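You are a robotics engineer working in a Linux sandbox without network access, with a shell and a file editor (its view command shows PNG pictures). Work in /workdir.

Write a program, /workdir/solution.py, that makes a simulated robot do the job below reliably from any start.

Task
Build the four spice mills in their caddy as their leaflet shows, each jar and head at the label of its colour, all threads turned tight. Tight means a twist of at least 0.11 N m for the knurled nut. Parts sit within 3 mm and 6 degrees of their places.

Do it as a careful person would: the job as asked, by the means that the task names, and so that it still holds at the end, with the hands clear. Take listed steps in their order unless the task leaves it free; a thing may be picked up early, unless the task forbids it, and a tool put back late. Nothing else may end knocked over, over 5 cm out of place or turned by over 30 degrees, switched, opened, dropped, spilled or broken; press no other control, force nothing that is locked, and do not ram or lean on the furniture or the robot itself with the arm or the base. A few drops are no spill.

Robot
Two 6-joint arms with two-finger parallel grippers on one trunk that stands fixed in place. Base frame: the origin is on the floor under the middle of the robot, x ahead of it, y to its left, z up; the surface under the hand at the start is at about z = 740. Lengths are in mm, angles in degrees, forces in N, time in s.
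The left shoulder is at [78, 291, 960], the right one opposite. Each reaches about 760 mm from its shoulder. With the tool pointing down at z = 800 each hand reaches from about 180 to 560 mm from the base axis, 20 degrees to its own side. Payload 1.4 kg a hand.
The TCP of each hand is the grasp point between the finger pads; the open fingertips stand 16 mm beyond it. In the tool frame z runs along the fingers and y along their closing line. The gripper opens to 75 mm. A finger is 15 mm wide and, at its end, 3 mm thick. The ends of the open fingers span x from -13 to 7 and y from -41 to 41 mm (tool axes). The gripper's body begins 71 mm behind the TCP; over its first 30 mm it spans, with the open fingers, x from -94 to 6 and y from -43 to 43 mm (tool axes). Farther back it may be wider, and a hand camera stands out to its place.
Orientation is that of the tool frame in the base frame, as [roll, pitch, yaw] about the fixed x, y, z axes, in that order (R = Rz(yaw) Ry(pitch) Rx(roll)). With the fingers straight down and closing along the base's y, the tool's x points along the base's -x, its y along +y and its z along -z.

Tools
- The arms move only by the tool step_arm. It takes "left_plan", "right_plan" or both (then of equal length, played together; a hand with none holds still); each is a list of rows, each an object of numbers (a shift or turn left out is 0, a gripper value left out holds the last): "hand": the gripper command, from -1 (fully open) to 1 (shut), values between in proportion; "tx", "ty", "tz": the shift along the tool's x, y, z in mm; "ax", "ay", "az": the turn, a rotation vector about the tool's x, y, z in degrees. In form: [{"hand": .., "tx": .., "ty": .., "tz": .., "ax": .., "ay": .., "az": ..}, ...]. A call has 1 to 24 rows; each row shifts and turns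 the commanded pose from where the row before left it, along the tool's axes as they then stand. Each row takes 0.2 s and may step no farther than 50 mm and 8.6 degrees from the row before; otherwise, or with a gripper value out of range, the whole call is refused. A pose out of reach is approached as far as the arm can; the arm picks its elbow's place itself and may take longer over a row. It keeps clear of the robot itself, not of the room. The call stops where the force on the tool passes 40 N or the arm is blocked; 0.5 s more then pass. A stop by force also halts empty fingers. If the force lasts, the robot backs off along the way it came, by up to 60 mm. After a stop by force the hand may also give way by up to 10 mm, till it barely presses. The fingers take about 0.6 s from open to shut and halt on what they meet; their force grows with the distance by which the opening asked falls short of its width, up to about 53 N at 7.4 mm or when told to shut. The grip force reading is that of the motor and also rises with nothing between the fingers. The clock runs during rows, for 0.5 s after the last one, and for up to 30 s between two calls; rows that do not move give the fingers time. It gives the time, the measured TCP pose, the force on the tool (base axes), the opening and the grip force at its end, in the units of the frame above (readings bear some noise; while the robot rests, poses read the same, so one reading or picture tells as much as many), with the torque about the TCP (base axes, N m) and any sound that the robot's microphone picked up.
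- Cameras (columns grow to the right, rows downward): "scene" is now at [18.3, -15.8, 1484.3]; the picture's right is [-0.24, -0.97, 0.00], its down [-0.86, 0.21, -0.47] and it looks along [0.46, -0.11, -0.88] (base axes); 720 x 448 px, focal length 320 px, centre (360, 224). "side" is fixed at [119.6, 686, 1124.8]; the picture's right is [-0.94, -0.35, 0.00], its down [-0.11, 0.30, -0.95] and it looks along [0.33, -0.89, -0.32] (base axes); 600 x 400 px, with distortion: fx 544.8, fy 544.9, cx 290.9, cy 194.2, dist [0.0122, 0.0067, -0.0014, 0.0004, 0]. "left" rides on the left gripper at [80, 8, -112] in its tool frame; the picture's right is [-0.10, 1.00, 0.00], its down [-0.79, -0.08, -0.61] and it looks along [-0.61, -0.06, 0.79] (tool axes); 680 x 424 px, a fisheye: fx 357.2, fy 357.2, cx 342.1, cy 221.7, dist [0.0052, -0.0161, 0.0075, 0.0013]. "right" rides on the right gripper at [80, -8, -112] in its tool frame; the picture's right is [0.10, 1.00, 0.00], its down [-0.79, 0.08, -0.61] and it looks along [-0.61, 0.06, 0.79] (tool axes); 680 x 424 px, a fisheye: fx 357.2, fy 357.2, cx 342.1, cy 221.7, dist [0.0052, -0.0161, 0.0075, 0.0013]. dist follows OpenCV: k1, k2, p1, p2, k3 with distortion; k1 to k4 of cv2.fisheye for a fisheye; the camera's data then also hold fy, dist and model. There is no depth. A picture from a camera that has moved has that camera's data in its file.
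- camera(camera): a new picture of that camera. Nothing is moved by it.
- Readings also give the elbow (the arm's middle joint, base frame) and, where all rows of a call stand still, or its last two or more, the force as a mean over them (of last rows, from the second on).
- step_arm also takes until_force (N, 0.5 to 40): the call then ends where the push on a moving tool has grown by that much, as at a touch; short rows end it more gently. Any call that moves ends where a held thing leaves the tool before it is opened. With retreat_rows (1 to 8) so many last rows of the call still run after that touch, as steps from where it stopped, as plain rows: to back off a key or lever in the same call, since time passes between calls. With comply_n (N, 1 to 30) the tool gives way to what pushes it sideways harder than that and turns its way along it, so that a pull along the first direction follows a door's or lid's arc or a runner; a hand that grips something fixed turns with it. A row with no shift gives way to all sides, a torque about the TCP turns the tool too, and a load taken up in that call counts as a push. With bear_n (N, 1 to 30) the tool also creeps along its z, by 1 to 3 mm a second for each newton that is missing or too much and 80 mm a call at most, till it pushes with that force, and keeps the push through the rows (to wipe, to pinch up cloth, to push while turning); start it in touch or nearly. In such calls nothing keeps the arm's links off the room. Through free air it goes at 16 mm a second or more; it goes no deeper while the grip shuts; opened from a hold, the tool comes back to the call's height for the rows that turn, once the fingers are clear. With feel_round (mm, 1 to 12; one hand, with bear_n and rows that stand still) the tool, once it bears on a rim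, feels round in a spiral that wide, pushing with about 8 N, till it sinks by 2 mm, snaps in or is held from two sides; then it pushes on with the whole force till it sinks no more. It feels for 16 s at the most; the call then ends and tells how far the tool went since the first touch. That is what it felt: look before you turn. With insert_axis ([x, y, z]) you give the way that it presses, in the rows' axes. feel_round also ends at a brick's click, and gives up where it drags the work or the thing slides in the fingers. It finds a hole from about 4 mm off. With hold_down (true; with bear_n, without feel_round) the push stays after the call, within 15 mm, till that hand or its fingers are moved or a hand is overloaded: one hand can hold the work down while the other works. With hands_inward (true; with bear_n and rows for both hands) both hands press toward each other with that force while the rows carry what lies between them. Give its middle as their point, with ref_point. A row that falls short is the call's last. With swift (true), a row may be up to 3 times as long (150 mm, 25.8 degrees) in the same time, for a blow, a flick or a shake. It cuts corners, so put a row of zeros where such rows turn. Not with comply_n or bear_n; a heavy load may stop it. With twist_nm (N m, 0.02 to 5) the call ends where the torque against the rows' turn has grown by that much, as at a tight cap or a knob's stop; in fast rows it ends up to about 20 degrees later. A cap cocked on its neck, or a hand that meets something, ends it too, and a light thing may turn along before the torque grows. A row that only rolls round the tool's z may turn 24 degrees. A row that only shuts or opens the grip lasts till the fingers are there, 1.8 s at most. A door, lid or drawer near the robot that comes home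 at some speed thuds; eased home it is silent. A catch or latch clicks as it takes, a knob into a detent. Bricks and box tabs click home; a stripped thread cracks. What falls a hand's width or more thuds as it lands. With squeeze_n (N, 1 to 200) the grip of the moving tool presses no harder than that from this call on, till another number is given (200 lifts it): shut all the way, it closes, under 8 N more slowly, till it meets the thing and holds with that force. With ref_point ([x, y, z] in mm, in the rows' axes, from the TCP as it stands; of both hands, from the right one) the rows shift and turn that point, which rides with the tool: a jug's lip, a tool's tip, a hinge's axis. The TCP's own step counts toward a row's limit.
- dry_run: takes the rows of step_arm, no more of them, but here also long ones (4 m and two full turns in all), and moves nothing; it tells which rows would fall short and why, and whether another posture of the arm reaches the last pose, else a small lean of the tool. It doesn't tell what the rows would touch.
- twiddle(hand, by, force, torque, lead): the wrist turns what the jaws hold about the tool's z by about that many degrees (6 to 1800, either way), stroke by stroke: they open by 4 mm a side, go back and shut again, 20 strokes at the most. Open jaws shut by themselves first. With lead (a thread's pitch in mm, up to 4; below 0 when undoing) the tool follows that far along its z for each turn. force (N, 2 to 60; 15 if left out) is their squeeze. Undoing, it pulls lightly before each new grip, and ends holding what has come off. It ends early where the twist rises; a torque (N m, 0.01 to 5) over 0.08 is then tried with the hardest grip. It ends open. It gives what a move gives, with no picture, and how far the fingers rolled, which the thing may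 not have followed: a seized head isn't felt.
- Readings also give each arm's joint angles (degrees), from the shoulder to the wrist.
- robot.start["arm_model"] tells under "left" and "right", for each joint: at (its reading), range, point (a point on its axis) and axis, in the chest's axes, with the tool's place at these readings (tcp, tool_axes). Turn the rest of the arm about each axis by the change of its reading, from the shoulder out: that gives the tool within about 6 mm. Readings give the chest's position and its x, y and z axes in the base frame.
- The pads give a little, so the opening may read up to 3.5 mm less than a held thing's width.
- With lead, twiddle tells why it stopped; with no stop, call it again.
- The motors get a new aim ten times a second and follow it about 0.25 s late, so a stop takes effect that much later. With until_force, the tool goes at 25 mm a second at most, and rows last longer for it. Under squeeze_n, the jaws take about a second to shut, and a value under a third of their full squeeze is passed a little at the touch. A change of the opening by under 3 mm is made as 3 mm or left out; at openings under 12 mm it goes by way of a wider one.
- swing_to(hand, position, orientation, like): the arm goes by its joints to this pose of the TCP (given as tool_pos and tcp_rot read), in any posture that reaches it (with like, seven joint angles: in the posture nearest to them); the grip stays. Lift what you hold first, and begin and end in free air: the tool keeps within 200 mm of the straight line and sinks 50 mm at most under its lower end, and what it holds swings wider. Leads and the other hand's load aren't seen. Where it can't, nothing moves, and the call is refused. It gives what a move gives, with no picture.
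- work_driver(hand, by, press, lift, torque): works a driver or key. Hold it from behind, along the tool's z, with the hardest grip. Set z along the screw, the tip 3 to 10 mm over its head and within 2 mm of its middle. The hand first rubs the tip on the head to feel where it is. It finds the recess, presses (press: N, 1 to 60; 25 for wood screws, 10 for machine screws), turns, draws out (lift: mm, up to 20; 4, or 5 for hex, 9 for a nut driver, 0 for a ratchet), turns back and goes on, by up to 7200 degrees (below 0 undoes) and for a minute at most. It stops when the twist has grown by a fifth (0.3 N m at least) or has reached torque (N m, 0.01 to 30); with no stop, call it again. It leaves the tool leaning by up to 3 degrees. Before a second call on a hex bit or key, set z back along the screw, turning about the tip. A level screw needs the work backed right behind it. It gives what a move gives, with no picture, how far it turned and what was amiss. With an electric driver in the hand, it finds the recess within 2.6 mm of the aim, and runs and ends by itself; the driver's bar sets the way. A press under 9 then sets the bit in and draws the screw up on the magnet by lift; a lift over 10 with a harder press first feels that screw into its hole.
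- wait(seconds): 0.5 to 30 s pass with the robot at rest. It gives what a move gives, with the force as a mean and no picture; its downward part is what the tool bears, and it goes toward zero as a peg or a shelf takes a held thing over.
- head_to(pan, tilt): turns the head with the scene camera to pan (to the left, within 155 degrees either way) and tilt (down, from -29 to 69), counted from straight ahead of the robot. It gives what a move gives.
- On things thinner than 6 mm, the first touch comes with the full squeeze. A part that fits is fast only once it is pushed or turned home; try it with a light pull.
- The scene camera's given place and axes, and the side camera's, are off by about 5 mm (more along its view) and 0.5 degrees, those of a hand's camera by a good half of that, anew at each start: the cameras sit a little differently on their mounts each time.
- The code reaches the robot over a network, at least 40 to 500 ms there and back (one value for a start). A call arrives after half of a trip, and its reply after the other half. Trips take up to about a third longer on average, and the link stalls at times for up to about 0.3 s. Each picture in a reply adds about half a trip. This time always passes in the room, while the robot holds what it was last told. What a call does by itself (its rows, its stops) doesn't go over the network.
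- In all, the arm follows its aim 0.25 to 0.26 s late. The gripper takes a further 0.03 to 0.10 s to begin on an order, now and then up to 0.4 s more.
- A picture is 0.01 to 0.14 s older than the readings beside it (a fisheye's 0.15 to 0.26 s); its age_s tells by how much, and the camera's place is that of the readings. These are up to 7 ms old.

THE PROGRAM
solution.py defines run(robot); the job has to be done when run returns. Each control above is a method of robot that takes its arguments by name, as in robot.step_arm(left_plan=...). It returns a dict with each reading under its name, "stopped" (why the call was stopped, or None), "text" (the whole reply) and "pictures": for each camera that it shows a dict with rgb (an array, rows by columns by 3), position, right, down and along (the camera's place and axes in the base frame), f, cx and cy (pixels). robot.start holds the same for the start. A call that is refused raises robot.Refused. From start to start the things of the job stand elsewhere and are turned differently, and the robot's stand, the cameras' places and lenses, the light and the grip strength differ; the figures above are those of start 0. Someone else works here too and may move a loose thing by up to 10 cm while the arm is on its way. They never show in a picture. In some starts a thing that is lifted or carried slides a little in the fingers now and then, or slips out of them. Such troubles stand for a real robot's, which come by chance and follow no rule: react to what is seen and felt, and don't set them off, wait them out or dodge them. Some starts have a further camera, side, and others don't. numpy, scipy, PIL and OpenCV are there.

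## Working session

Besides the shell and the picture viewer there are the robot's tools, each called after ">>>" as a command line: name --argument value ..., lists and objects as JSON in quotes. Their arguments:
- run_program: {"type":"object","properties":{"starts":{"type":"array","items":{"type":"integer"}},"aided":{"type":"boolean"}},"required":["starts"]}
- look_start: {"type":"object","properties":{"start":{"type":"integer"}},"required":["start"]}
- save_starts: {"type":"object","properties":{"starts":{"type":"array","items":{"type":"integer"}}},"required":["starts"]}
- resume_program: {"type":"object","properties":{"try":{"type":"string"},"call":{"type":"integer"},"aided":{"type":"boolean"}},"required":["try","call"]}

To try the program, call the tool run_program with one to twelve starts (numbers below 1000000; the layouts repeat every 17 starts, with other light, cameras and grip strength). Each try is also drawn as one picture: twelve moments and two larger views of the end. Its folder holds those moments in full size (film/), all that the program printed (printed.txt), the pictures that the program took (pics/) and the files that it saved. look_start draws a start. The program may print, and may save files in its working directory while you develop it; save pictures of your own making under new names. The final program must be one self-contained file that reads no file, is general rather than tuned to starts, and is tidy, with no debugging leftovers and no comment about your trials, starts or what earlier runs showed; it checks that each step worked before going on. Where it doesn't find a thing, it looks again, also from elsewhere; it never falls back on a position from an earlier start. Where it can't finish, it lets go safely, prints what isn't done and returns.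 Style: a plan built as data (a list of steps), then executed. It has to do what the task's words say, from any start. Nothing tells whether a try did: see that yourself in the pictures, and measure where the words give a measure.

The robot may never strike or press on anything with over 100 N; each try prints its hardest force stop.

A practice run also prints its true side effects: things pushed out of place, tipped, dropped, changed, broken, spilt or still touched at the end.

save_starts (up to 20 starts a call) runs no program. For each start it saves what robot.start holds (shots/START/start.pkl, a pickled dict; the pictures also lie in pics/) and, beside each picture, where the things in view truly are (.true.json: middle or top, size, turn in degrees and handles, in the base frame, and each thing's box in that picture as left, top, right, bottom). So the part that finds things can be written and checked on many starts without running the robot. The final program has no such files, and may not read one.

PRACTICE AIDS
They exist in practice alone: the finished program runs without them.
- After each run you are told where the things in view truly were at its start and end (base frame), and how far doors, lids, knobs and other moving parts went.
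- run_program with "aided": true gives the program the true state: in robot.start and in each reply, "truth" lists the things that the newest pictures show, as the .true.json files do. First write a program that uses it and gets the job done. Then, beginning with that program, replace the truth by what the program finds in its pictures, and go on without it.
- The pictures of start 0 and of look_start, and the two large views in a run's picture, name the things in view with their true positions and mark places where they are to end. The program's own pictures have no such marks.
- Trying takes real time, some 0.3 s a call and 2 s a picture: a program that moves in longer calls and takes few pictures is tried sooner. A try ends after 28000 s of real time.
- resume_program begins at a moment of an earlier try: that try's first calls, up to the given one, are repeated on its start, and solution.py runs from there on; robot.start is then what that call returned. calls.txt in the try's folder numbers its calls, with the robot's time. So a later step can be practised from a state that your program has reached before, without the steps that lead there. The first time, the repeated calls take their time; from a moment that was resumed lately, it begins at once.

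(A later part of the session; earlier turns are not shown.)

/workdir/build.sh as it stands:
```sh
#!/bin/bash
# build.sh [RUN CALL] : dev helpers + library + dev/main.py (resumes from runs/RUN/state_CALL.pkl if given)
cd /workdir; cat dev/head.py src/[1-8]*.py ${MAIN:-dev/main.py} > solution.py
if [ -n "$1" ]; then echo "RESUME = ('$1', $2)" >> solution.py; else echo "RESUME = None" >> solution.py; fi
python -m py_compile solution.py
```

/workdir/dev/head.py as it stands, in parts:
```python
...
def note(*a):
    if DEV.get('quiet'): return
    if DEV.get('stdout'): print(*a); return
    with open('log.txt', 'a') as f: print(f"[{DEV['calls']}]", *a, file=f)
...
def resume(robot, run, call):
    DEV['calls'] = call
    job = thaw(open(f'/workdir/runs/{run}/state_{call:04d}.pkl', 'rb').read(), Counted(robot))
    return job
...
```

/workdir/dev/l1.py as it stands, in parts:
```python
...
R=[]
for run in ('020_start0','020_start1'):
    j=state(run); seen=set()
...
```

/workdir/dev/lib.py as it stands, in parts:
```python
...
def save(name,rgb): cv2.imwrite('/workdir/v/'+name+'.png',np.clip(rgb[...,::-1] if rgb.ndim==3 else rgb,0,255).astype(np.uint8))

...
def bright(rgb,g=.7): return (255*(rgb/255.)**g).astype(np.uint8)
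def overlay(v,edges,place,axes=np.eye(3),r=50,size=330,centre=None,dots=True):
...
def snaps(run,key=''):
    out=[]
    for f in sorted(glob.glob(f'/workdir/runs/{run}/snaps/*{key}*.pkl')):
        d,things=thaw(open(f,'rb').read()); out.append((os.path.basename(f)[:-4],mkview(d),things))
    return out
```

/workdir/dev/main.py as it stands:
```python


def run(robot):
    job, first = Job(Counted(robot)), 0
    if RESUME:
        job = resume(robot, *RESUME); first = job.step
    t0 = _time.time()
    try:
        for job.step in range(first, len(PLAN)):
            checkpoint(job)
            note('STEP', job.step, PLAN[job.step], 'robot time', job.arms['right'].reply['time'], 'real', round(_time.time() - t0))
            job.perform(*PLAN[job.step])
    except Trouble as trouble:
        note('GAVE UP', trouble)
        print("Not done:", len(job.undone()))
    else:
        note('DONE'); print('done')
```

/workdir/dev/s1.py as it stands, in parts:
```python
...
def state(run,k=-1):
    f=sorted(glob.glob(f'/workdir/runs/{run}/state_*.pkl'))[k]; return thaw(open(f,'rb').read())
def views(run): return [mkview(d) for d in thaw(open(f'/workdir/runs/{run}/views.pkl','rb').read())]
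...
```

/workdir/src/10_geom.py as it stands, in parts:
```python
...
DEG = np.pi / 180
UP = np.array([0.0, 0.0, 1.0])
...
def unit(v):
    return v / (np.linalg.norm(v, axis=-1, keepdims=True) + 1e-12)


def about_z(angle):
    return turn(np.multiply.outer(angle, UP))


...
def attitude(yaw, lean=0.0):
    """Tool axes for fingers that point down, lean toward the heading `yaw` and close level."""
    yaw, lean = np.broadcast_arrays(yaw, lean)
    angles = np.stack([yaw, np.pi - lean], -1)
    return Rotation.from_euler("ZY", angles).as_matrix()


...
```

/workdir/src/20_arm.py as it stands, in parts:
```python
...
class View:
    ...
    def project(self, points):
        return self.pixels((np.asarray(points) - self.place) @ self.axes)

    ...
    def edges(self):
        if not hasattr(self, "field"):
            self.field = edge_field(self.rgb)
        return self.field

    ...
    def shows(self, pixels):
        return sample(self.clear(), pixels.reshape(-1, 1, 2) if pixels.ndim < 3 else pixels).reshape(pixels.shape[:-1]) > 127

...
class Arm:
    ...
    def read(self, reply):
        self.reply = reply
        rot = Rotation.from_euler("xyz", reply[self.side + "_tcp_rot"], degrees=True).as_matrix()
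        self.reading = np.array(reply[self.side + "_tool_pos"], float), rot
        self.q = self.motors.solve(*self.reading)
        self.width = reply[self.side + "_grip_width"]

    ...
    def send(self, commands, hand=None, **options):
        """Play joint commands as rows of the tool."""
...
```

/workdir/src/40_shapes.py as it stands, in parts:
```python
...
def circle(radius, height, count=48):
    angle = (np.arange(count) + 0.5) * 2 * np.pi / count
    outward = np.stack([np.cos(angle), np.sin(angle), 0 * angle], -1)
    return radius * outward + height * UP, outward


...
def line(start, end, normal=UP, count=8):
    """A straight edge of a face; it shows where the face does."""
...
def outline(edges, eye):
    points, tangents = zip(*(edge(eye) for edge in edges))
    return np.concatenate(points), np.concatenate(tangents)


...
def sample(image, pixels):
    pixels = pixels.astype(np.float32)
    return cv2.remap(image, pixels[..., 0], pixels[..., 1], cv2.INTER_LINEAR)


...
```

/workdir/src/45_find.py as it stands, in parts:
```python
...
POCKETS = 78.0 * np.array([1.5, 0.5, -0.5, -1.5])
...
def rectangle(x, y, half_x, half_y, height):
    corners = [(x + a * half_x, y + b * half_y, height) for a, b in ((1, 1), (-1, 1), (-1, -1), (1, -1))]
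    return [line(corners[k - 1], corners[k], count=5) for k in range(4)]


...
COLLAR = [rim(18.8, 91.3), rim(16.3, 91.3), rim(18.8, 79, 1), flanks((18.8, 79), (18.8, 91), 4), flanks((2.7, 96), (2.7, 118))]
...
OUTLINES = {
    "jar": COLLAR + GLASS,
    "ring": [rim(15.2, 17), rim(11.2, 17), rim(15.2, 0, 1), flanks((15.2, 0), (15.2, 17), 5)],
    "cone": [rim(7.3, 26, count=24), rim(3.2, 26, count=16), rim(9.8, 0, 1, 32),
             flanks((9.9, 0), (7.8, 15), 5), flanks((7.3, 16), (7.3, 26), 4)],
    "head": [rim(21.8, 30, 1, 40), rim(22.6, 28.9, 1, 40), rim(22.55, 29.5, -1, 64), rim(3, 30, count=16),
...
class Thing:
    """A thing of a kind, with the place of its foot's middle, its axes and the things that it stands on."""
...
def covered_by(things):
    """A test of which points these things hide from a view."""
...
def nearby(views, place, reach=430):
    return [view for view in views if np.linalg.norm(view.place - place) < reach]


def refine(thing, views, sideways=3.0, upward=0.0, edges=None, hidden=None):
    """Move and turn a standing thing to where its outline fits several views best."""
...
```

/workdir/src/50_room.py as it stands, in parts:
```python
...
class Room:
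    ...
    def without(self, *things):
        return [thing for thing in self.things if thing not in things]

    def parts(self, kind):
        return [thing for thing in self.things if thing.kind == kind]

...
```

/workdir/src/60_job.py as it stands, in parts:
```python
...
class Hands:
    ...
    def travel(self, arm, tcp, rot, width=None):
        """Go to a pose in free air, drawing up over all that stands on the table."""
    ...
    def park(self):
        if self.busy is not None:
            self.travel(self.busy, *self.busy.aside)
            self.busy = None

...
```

View /workdir/v/a.png

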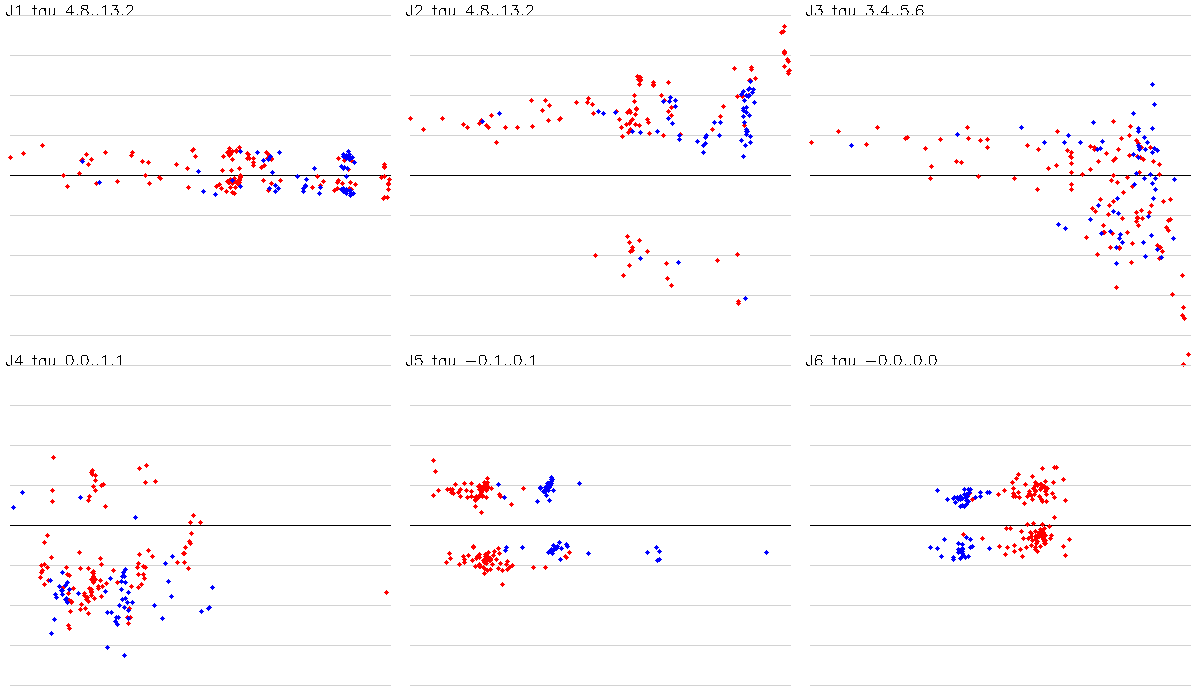

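```bash
cd /workdir/dev && cat > l2.py <<'E'
from s1 import *
R=[]
for run in ('020_start0','020_start1'):
    j=state(run); seen=set()
    for n,v,t in snaps(run):
        if n[:4] in seen or v.side!='right': continue
        seen.add(n[:4]); q,lag=v.raw; R.append((int(run[-1]),int(n[:4]),q/DEG,lag/DEG))
W=np.array([r[2] for r in R]); L=np.array([r[3] for r in R]); S=np.array([r[0] for r in R])
im=np.full((450,1200,3),255,np.uint8)
for k in (1,2,3):
    x0,y0=400*(k-1),50; w=W[:,2]; lo,hi=20,140
    cv2.putText(im,f'J{k+1} lag vs q3 {lo:.1f}..{hi:.1f}',(x0+5,15),0,.5,(0,0,0))
    for y in range(-4,5): cv2.line(im,(x0+10,y0+175-40*y),(x0+390,y0+175-40*y),(0,0,0) if y==0 else (210,210,210))
    for a,b,s in zip(w,L[:,k],S): cv2.circle(im,(int(x0+10+380*(a-lo)/(hi-lo)),int(y0+175-40*b)),2,((255,0,0),(0,0,255))[s],-1)
save('a',im)
for r in R:
    if r[2][2]<45: print(r[0],r[1],r[2][1:4],r[3][1:4])
print(j.arms['right'].chain.limits/DEG)
E
python l2.py | tail -50
```

```text
0 174 [55.7  43.4  62.41] [ 2.36 -1.92 -0.78]
0 214 [58.62 39.39 75.25] [ 1.98 -1.81 -0.99]
0 216 [58.57 43.19 70.82] [ 2.36 -0.19 -0.82]
0 226 [57.84 39.84 74.72] [ 1.23 -1.46  0.86]
0 315 [48.98 44.2  73.28] [ 1.14 -0.07  0.46]
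0 495 [62.6  42.78 50.73] [ 3.57 -4.5   0.07]
0 504 [63.93 42.15 51.18] [ 3.7  -4.73  0.05]
0 513 [64.13 41.76 51.48] [ 3.1  -3.51 -0.41]
0 522 [64.05 41.65 51.35] [ 3.03 -3.58 -0.21]
0 531 [63.97 41.76 51.52] [ 3.06 -3.3  -0.47]
0 540 [63.94 41.79 51.72] [ 2.71 -2.51 -1.09]
[[-148.  173.]
 [ -88.  118.]
 [   2.  175.]
 [ -88.   88.]
 [   2.  178.]
 [-118.  118.]]
```

View /workdir/v/a.png

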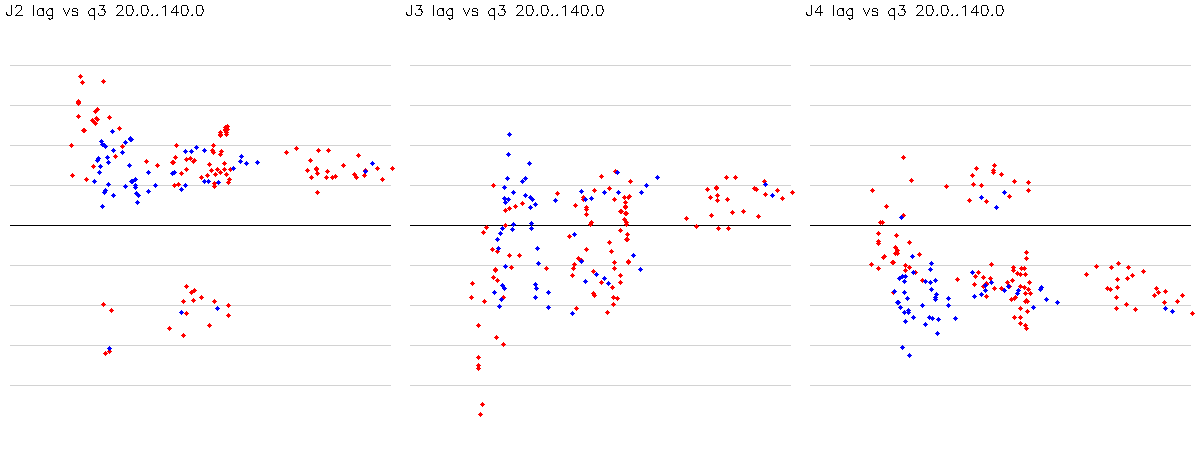

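```bash
cd /workdir/dev && cat > l3.py <<'E'
from s1 import *
R=[]
for run in sys.argv[1:]:
    seen=set()
    for n,v,t in snaps(run):
        if n[:4] in seen or v.side!='right': continue
        seen.add(n[:4]); q,lag=v.raw; R.append((sys.argv[1:].index(run),int(n[:4]),q/DEG,lag/DEG))
C=np.array([r[1] for r in R]); L=np.array([r[3] for r in R]); S=np.array([r[0] for r in R])
im=np.full((560,1200,3),255,np.uint8)
for k in range(6):
    x0,y0=400*(k%3),280*(k//3); sc=(80,35,35,35,80,80)[k]
    cv2.putText(im,f'J{k+1} vs call ..{C.max()}',(x0+5,y0+15),0,.5,(0,0,0))
    for y in range(-3,4):
        if abs(y*sc)<135: cv2.line(im,(x0+10,y0+140-sc*y),(x0+390,y0+140-sc*y),(0,0,0) if y==0 else (210,210,210))
    for a,b,s in zip(C,L[:,k],S): cv2.circle(im,(int(x0+10+380*a/C.max()),int(y0+140-sc*b)),2,((255,0,0),(0,0,255),(0,150,0))[s],-1)
save('a',im)
E
python l3.py 020_start0 020_start1
```

```text
(no output)
```

View /workdir/v/a.png

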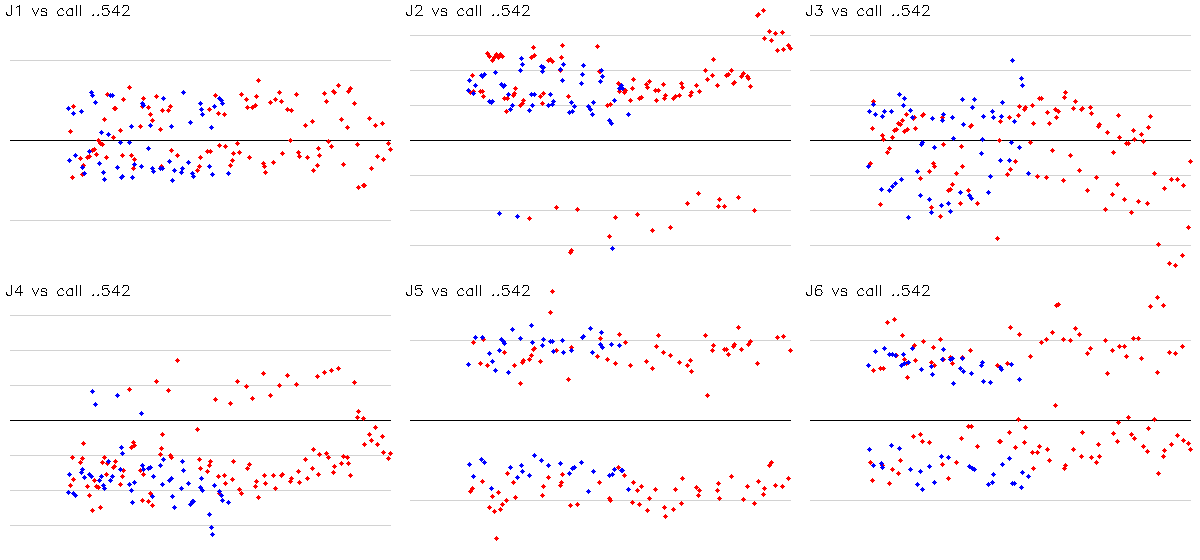

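```bash
cd /workdir && cat > dev/e16.py <<'E'
def run(robot):
    job = resume(robot, '020_start1', 80)
    arm = job.arms['right']; r = job.arms['right'].robot
    job.park(); 
    job.travel(arm, np.array([400., -300, 960]), attitude(0, .2))
    def band(tag):
        c = arm.command.copy(); out = []
        for s in (1, -1):
            arm.send([c + s * 6 * DEG]); arm.send(list(np.linspace(c + s * 6 * DEG, c, 16)[1:]) + [c]); out.append((arm.command - arm.q) / DEG)
        note(tag, 'centre', np.mean(out, 0), 'half', (out[1] - out[0]) / 2, arm.reply['time'])
    def sync():
        t = arm.reply['time']; q = arm.q
        angles = Rotation.from_matrix(arm.aim[1]).as_euler("xyz", degrees=True)
        arm.read(r.swing_to(hand='right', position=arm.aim[0].tolist(), orientation=angles.tolist(), like=arm.reply["right_joint angles"]))
        note('sync', arm.reply['time'] - t, (arm.q - q) / DEG, (arm.command - arm.q) / DEG)
    band('first'); sync(); band('synced')
    for k in range(10): arm.read(r.step_arm(right_plan=[{'az': .04}] * 12 + [{'az': -.48}] + [{'tx': .04}] * 10 + [{'tx': -.4}]))
    band('0.04 rows'); sync(); band('synced')
    for k in range(20): arm.read(r.step_arm(right_plan=[{'az': .004}] * 23 + [{'az': -.092}]))
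    band('0.004 rows'); sync(); band('synced')
    for k in range(40): arm.read(r.step_arm(right_plan=[{'tz': (-1) ** k * 3.}]))
    band('short calls'); sync(); band('synced')
    c = arm.command.copy()
    for k in range(8): arm.send([c + np.radians([40, -20, 10, 10, 20, 60])]); arm.send([c + np.radians([-10, -20, 20, -10, -20, -40])]); arm.send([c])
    band('long calls'); sync(); band('synced')
E
MAIN=dev/e16.py ./build.sh
```

```text
(no output)
```

>>> resume_program --try "020_start1" --call 80

```text
start 1: the program ran to its end; ended at 565 s after 141 calls; force stops 0; side effects: none; picture: runs/021_start1/film.png
truly, at the start (base frame, mm): sea salt mill jar middle [361.0, 144.0, 800.0], turned 45.0 degrees; grinding ring middle [380.0, -309.0, 748.0], turned 94.0 degrees; grinding cone middle [295.0, -306.0, 753.0], turned -55.0 degrees; blue mill head middle [507.0, -446.0, 755.0], turned -69.0 degrees; pink salt mill jar middle [348.0, -35.0, 800.0], turned -69.0 degrees; grinding ring middle [518.0, 128.0, 748.0], turned -19.0 degrees; grinding cone middle [280.0, 99.0, 753.0], turned 15.0 degrees; red mill head middle [339.0, -367.0, 755.0], turned -84.0 degrees; pepper mill jar middle [590.0, 111.0, 800.0], turned -30.0 degrees; grinding ring middle [373.0, -256.0, 748.0], turned 7.0 degrees; grinding cone middle [469.0, 35.0, 753.0], turned -21.0 degrees; black mill head middle [354.0, -459.0, 755.0], turned 63.0 degrees; dill seed mill jar middle [338.0, 41.0, 800.0], turned -99.0 degrees; grinding ring middle [329.0, -144.0, 748.0], turned -120.0 degrees; grinding cone middle [274.0, -157.0, 753.0], turned -64.0 degrees; green mill head middle [434.0, -430.0, 755.0], turned -77.0 degrees
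truly, at the end (base frame, mm): sea salt mill jar middle [361.0, 144.0, 800.0], turned 45.0 degrees; grinding ring middle [380.0, -309.0, 748.0], turned 94.0 degrees; grinding cone middle [295.0, -306.0, 753.0], turned -55.0 degrees; blue mill head middle [507.0, -446.0, 755.0], turned -69.0 degrees; pink salt mill jar middle [348.0, -35.0, 800.0], turned -69.0 degrees; grinding ring middle [518.0, 128.0, 748.0], turned -19.0 degrees; grinding cone middle [280.0, 99.0, 753.0], turned 15.0 degrees; red mill head middle [339.0, -367.0, 755.0], turned -84.0 degrees; pepper mill jar middle [590.0, 111.0, 800.0], turned -30.0 degrees; grinding ring middle [373.0, -256.0, 748.0], turned 7.0 degrees; grinding cone middle [469.0, 35.0, 753.0], turned -21.0 degrees; black mill head middle [354.0, -459.0, 755.0], turned 63.0 degrees; dill seed mill jar middle [338.0, 41.0, 800.0], turned -99.0 degrees; grinding ring middle [329.0, -144.0, 748.0], turned -120.0 degrees; grinding cone middle [274.0, -157.0, 753.0], turned -64.0 degrees; green mill head middle [434.0, -430.0, 755.0], turned -77.0 degrees
```

```bash
cd /workdir && cat runs/021*/log.txt
```

```text
[86] first centre [ 0.15 -0.57  0.33 -0.56  0.09  0.13] half [0.46 1.35 0.97 1.16 0.89 0.8 ] 216.9
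[87] sync 0.9000000000000057 [ 0.06 -0.06  0.1  -0.03  0.12  0.06] [0.55 0.84 1.2  0.63 0.86 0.86]
[91] synced centre [ 0.01 -0.27 -0.2   0.02  0.07 -0.05] half [0.48 1.61 0.8  1.42 0.78 0.68] 228.1
[105] 0.04 rows centre [-0.07 -1.06  1.23 -0.44 -0.02  0.07] half [0.42 1.49 0.92 1.32 0.81 0.71] 293.5
[106] sync 0.8999999999999773 [ 0.06 -0.06  1.4  -0.03  0.13  0.09] [0.28 0.49 0.75 0.91 0.66 0.7 ]
[110] synced centre [ 0.1  -0.06 -0.38  0.19  0.13  0.04] half [0.5  1.35 1.03 1.24 0.88 0.79] 304.8
[134] 0.004 rows centre [-0.25 -0.37 -0.09  0.   -0.07  1.59] half [0.42 1.46 1.05 1.3  0.83 0.84] 425.2
[135] sync 0.9000000000000341 [-0.02  0.05  0.19  0.06  0.08  1.43] [0.19 1.04 0.77 1.24 0.68 1.01]
[139] synced centre [ 0.08 -0.28 -0.16 -0.    0.12 -0.03] half [0.5  1.42 1.08 1.23 0.94 0.65] 436.6
[183] short calls centre [-0.04 -0.27 -0.11 -0.04 -0.04  0.14] half [0.68 1.37 0.92 1.21 1.1  0.82] 483.2
[184] sync 0.9000000000000341 [ 0.07  0.03 -0.01  0.08  0.17  0.27] [0.57 1.06 0.82 1.09 0.9  0.7 ]
[188] synced centre [ 0.02 -0.12 -0.21  0.02  0.03  0.01] half [0.47 1.41 1.11 1.16 0.88 0.81] 494.5
[216] long calls centre [-0.14 -0.62  0.57 -0.74 -0.27 -0.11] half [0.45 1.38 0.97 1.3  0.93 0.65] 553.4
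[217] sync 0.8999999999999773 [-0.    0.01  0.49 -0.01 -0.03  0.01] [0.31 0.75 1.05 0.57 0.7  0.53]
[221] synced centre [-0.09 -0.21 -0.15  0.04 -0.1  -0.04] half [0.42 1.33 1.12 1.13 0.84 0.62] 564.7
```

```bash
cd /workdir && cd dev && cat > j1.py <<'E'
from s1 import *
S=snaps('020_start0'); out=[]
for key in sys.argv[1:]:
    n,v,t=[s for s in S if s[0].startswith(key) and 'caddy' in s[0]][0]
    jar=t[1]; c=jar.place+35*UP
    a=overlay(v,OUTLINES['jar'],jar.place,jar.axes,r=85,size=450,centre=c,dots=False); b=a.copy()
    s=450/170; cc=v.project(c); M=np.array([[-s,0,225+s*cc[0]],[0,-s,225+s*cc[1]]])
    foot=rectangle(0,0,22.5,22.5,0)
    for th,E,col in ((jar,OUTLINES['jar']+foot,(255,0,255)),(t[0],OUTLINES['caddy'],(0,255,255))):
        p,_=outline(E,(v.place-th.place)@th.axes)
        for u in v.project(th.place+p@th.axes.T)@M[:,:2].T+M[:,2]:
            if abs(u).max()<900: cv2.circle(b,(int(u[0]*16),int(u[1]*16)),18,col,-1,cv2.LINE_AA,4)
    out.append(np.vstack([a,b]))
cv2.imwrite('/workdir/v/a.png',np.hstack(out))
E
python j1.py 0105 0111 0162
```

```text
(no output)
```

View /workdir/v/a.png

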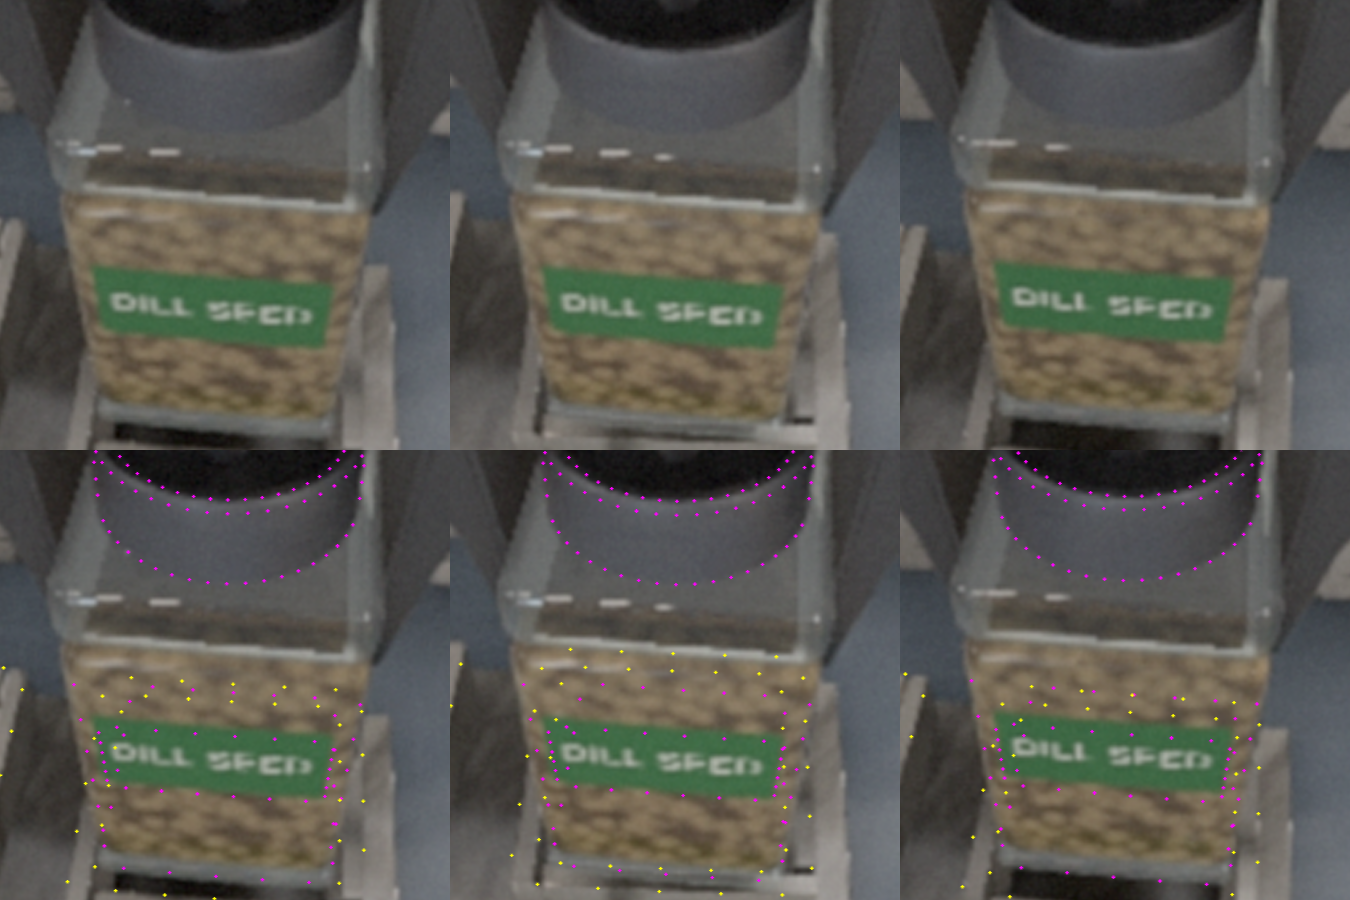

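```bash
cd /workdir/dev && cat > j2.py <<'E'
from s1 import *
rows=[]
for run in ('011_start0','011_start3'):
  j=state(run); V=views(run); out=[]
  for jar in j.room.parts('jar'):
    for k in range(4):
        ax=jar.axes@about_z(k*np.pi/2)
        if ax[0,0]>-.3: continue
        g=np.dstack(np.meshgrid(np.arange(95,-8,-.25),np.arange(-28,28,.25),indexing='ij'))
        P=jar.place+22.5*ax[:,0]+g[...,:1]*UP+g[...,1:]*ax[:,1]; I=0;W=0
        hid=covered_by(j.room.without(jar))
        for v in V:
            c=jar.place+22.5*ax[:,0]+40*UP; d=np.linalg.norm(v.place-c); f=unit(v.place-c)@ax[:,0]
            if f<.35 or hid(v,c[None])[0]: continue
            px=v.project(P); w=v.shows(px)*(300/d)**4*f**2; I=I+sample(v.rgb,px)*w[...,None]; W=W+w
        if np.ndim(W)==0: continue
        im=bright(I/(W[...,None]+1e-9)).copy()
        for z in range(0,91,10): cv2.line(im,(0,int((95-z)*4)),(10,int((95-z)*4)),(255,255,0))
        for y in (-20,-10,0,10,20): cv2.line(im,(int((y+28)*4),400),(int((y+28)*4),412),(255,255,0))
        out.append(im); break
  rows.append(np.hstack((out+[out[0]*0]*4)[:4]))
save('a',np.vstack(rows))
E
python j2.py
```

```text
(no output)
```

View /workdir/v/a.png

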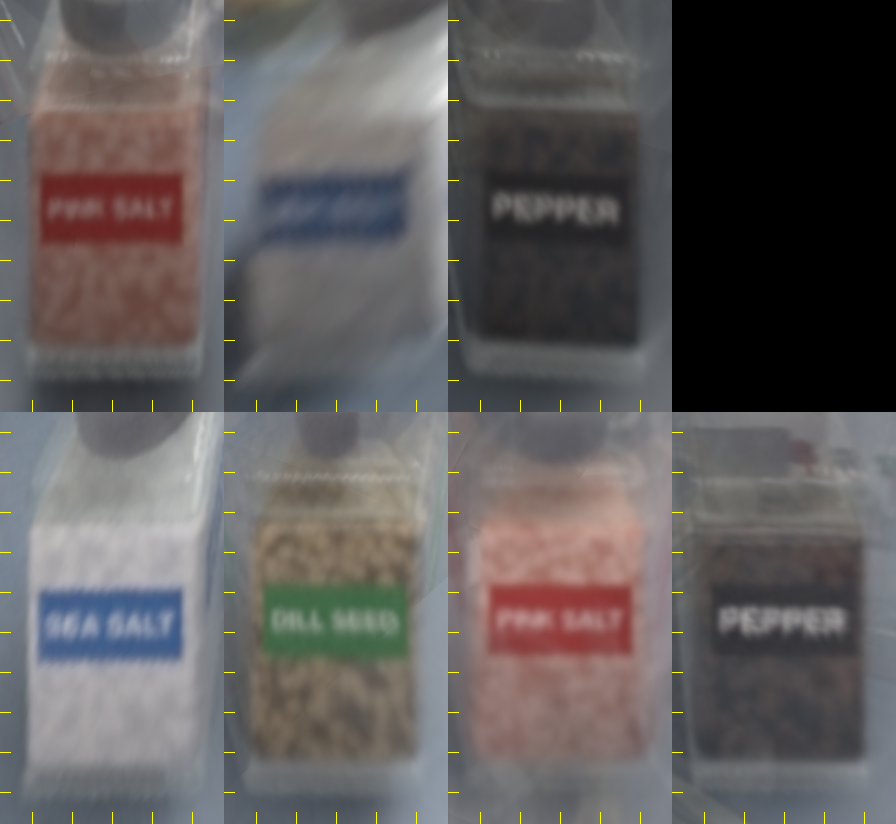

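```bash
cd /workdir/dev && cat > j3.py <<'E'
from s1 import *
xs=np.arange(18,24.1,.5); zs=np.arange(-4,84,.5); ys=np.arange(14,25,.25)
H=np.zeros((len(xs),len(zs))); N=0; Vv=np.zeros((2,len(xs),len(ys))); M=0; dz=[]
for run in ('011_start0','011_start3','011_start5','011_start10','011_start13','011_start16','011_start2'):
  j=state(run); V=views(run)
  for jar in j.room.parts('jar'):
    near=nearby(V,jar.place,380); hid=covered_by(j.room.without(jar))
    refine(jar,near,2,0,COLLAR,hid)
    t=Thing('jar',jar.place,jar.axes); refine(t,near,1,2,COLLAR,hid); dz.append(t.place[2]-jar.place[2])
    for k in range(4):
        ax=jar.axes@about_z(k*np.pi/2)
        for v in near:
            c=jar.place+22.5*ax[:,0]+40*UP
            if unit(v.place-c)@ax[:,0]<.3 or hid(v,c[None])[0] or not v.shows(v.project(np.array([c-40*UP,c+40*UP]))).all(): continue
            def resp(P,tan):
                W=jar.place+P@ax.T; px=v.project(W); d=unit(v.project(W+.1*tan)-px); x,y=d[...,0],d[...,1]
                e=sample(v.edges(),px.reshape(-1,P.shape[-2],2)).reshape(px.shape); return np.maximum(e[...,0]*(y*y-x*x)-2*e[...,1]*x*y,-.3).mean(-1)
            g=np.stack(np.meshgrid(xs,zs,np.linspace(-15,15,7),indexing='ij'),-1)[...,[0,2,1]]
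            H+=resp(g,ax[:,1]); N+=1
            for m,zr in enumerate((np.linspace(36,49,4),np.array([14,20,26,57,62]))):
              for s in (1,-1):
                g=np.stack(np.meshgrid(xs,ys*s,zr,indexing='ij'),-1); Vv[m]+=resp(g,UP)
            M+=2
H/=N; Vv/=M; print(N,'collar dz',np.mean(dz),np.std(dz))
pk=np.argwhere((H==ndimage.maximum_filter(H,(13,7)))&(H>.25))
for a,b in pk: print('horizontal x',xs[a],'z',zs[b],round(H[a,b],2),' by x:',[(zs[b-12+H[i,max(b-12,0):b+13].argmax()] if b>=12 else -1,round(H[i,max(b-12,0):b+13].max(),2)) for i in range(3,13,2)])
for m in (0,1):
  for a,b in np.argwhere((Vv[m]==ndimage.maximum_filter(Vv[m],(13,7)))&(Vv[m]>.25)): print('vertical',m,'x',xs[a],'y',ys[b],round(Vv[m][a,b],2))
E
python j3.py
```

```text
204 collar dz -0.25 0.4902903378454601
horizontal x 18.5 z 78.5 0.84  by x: [(79.5, 0.81), (80.5, 0.7), (81.5, 0.59), (82.0, 0.5), (72.5, 0.46)]
horizontal x 20.5 z 61.0 0.8  by x: [(64.0, 0.77), (65.0, 0.83), (66.5, 0.82), (67.0, 0.73), (55.0, 0.84)]
horizontal x 20.5 z 65.0 0.83  by x: [(64.0, 0.77), (65.0, 0.83), (66.5, 0.82), (67.5, 0.76), (69.0, 0.69)]
horizontal x 21.5 z 7.0 1.24  by x: [(4.5, 1.07), (5.5, 1.2), (7.0, 1.24), (1.5, 1.25), (3.0, 1.22)]
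horizontal x 22.5 z 1.5 1.25  by x: [(-1, 1.07), (-1, 1.2), (-1, 1.24), (-1, 1.25), (-1, 1.22)]
horizontal x 22.5 z 46.0 1.02  by x: [(48.0, 0.91), (49.5, 1.16), (50.5, 1.4), (52.0, 1.49), (42.0, 1.05)]
horizontal x 22.5 z 52.0 1.49  by x: [(48.0, 0.91), (49.5, 1.16), (50.5, 1.4), (52.0, 1.49), (53.5, 1.38)]
horizontal x 23.0 z 35.0 1.4  by x: [(30.5, 0.82), (31.5, 0.98), (33.0, 1.2), (34.5, 1.37), (36.0, 1.37)]
horizontal x 23.0 z 41.0 1.07  by x: [(47.0, 0.87), (43.5, 0.81), (45.0, 0.95), (35.0, 1.28), (36.0, 1.37)]
vertical 0 x 18.5 y 22.5 1.02
vertical 0 x 22.5 y 18.0 1.19
vertical 1 x 20.0 y 22.0 0.96
```

```bash
cd /workdir/dev && cat > j4.py <<'E'
from s1 import *
xs=np.arange(18,33.1,.25); zs=np.arange(6,34,.25)
H=np.zeros((2,len(xs),len(zs))); N=np.zeros(2)
for run in ('011_start0','011_start3','011_start5','011_start10','011_start13','011_start16','011_start2'):
  j=state(run); V=views(run); c=j.caddy; hid=covered_by(j.room.without(c))
  for y in POCKETS:
    p=c.place+c.axes@[0,y,0]
    for k in range(4):
        ax=c.axes@about_z(k*np.pi/2)
        for v in nearby(V,p,330):
            e=p+25*ax[:,0]+25*UP
            if hid(v,e[None])[0] or not v.shows(v.project(np.array([e-40*UP,e+40*UP]))).all(): continue
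            m=int((v.place-e)@ax[:,0]>0)
            P=np.stack(np.meshgrid(xs,zs,np.linspace(-15,15,7),indexing='ij'),-1)[...,[0,2,1]]
            W=p+P@ax.T; px=v.project(W); d=unit(v.project(W+.1*ax[:,1])-px); a,b=d[...,0],d[...,1]
            f=sample(v.edges(),px.reshape(-1,7,2)).reshape(px.shape); H[m]+=np.maximum(f[...,0]*(b*b-a*a)-2*f[...,1]*a*b,-.3).mean(-1); N[m]+=1
H/=N[:,None,None]; print(N)
for m in (0,1):
  for a,b in np.argwhere((H[m]==ndimage.maximum_filter(H[m],7))&(H[m]>.45)): print('far wall' if m==0 else 'near wall',xs[a],zs[b],round(H[m][a,b],2))
save('a',cv2.resize(np.hstack([H[0].T[::-1],H[1].T[::-1]])*170,None,fx=5,fy=5))
E
python j4.py
```

```text
[218. 145.]
far wall 22.5 26.0 1.17
far wall 23.25 11.0 1.12
far wall 25.0 28.5 0.77
far wall 29.5 28.5 2.11
far wall 32.5 17.25 0.79
near wall 22.75 8.25 0.55
near wall 24.0 27.5 1.79
near wall 29.5 7.25 0.88
near wall 29.5 11.0 1.02
near wall 29.5 28.5 1.53
near wall 29.75 19.5 0.53
near wall 30.25 32.5 0.99
near wall 32.25 11.5 0.75
near wall 32.75 6.0 0.62
near wall 33.0 14.5 0.76
```

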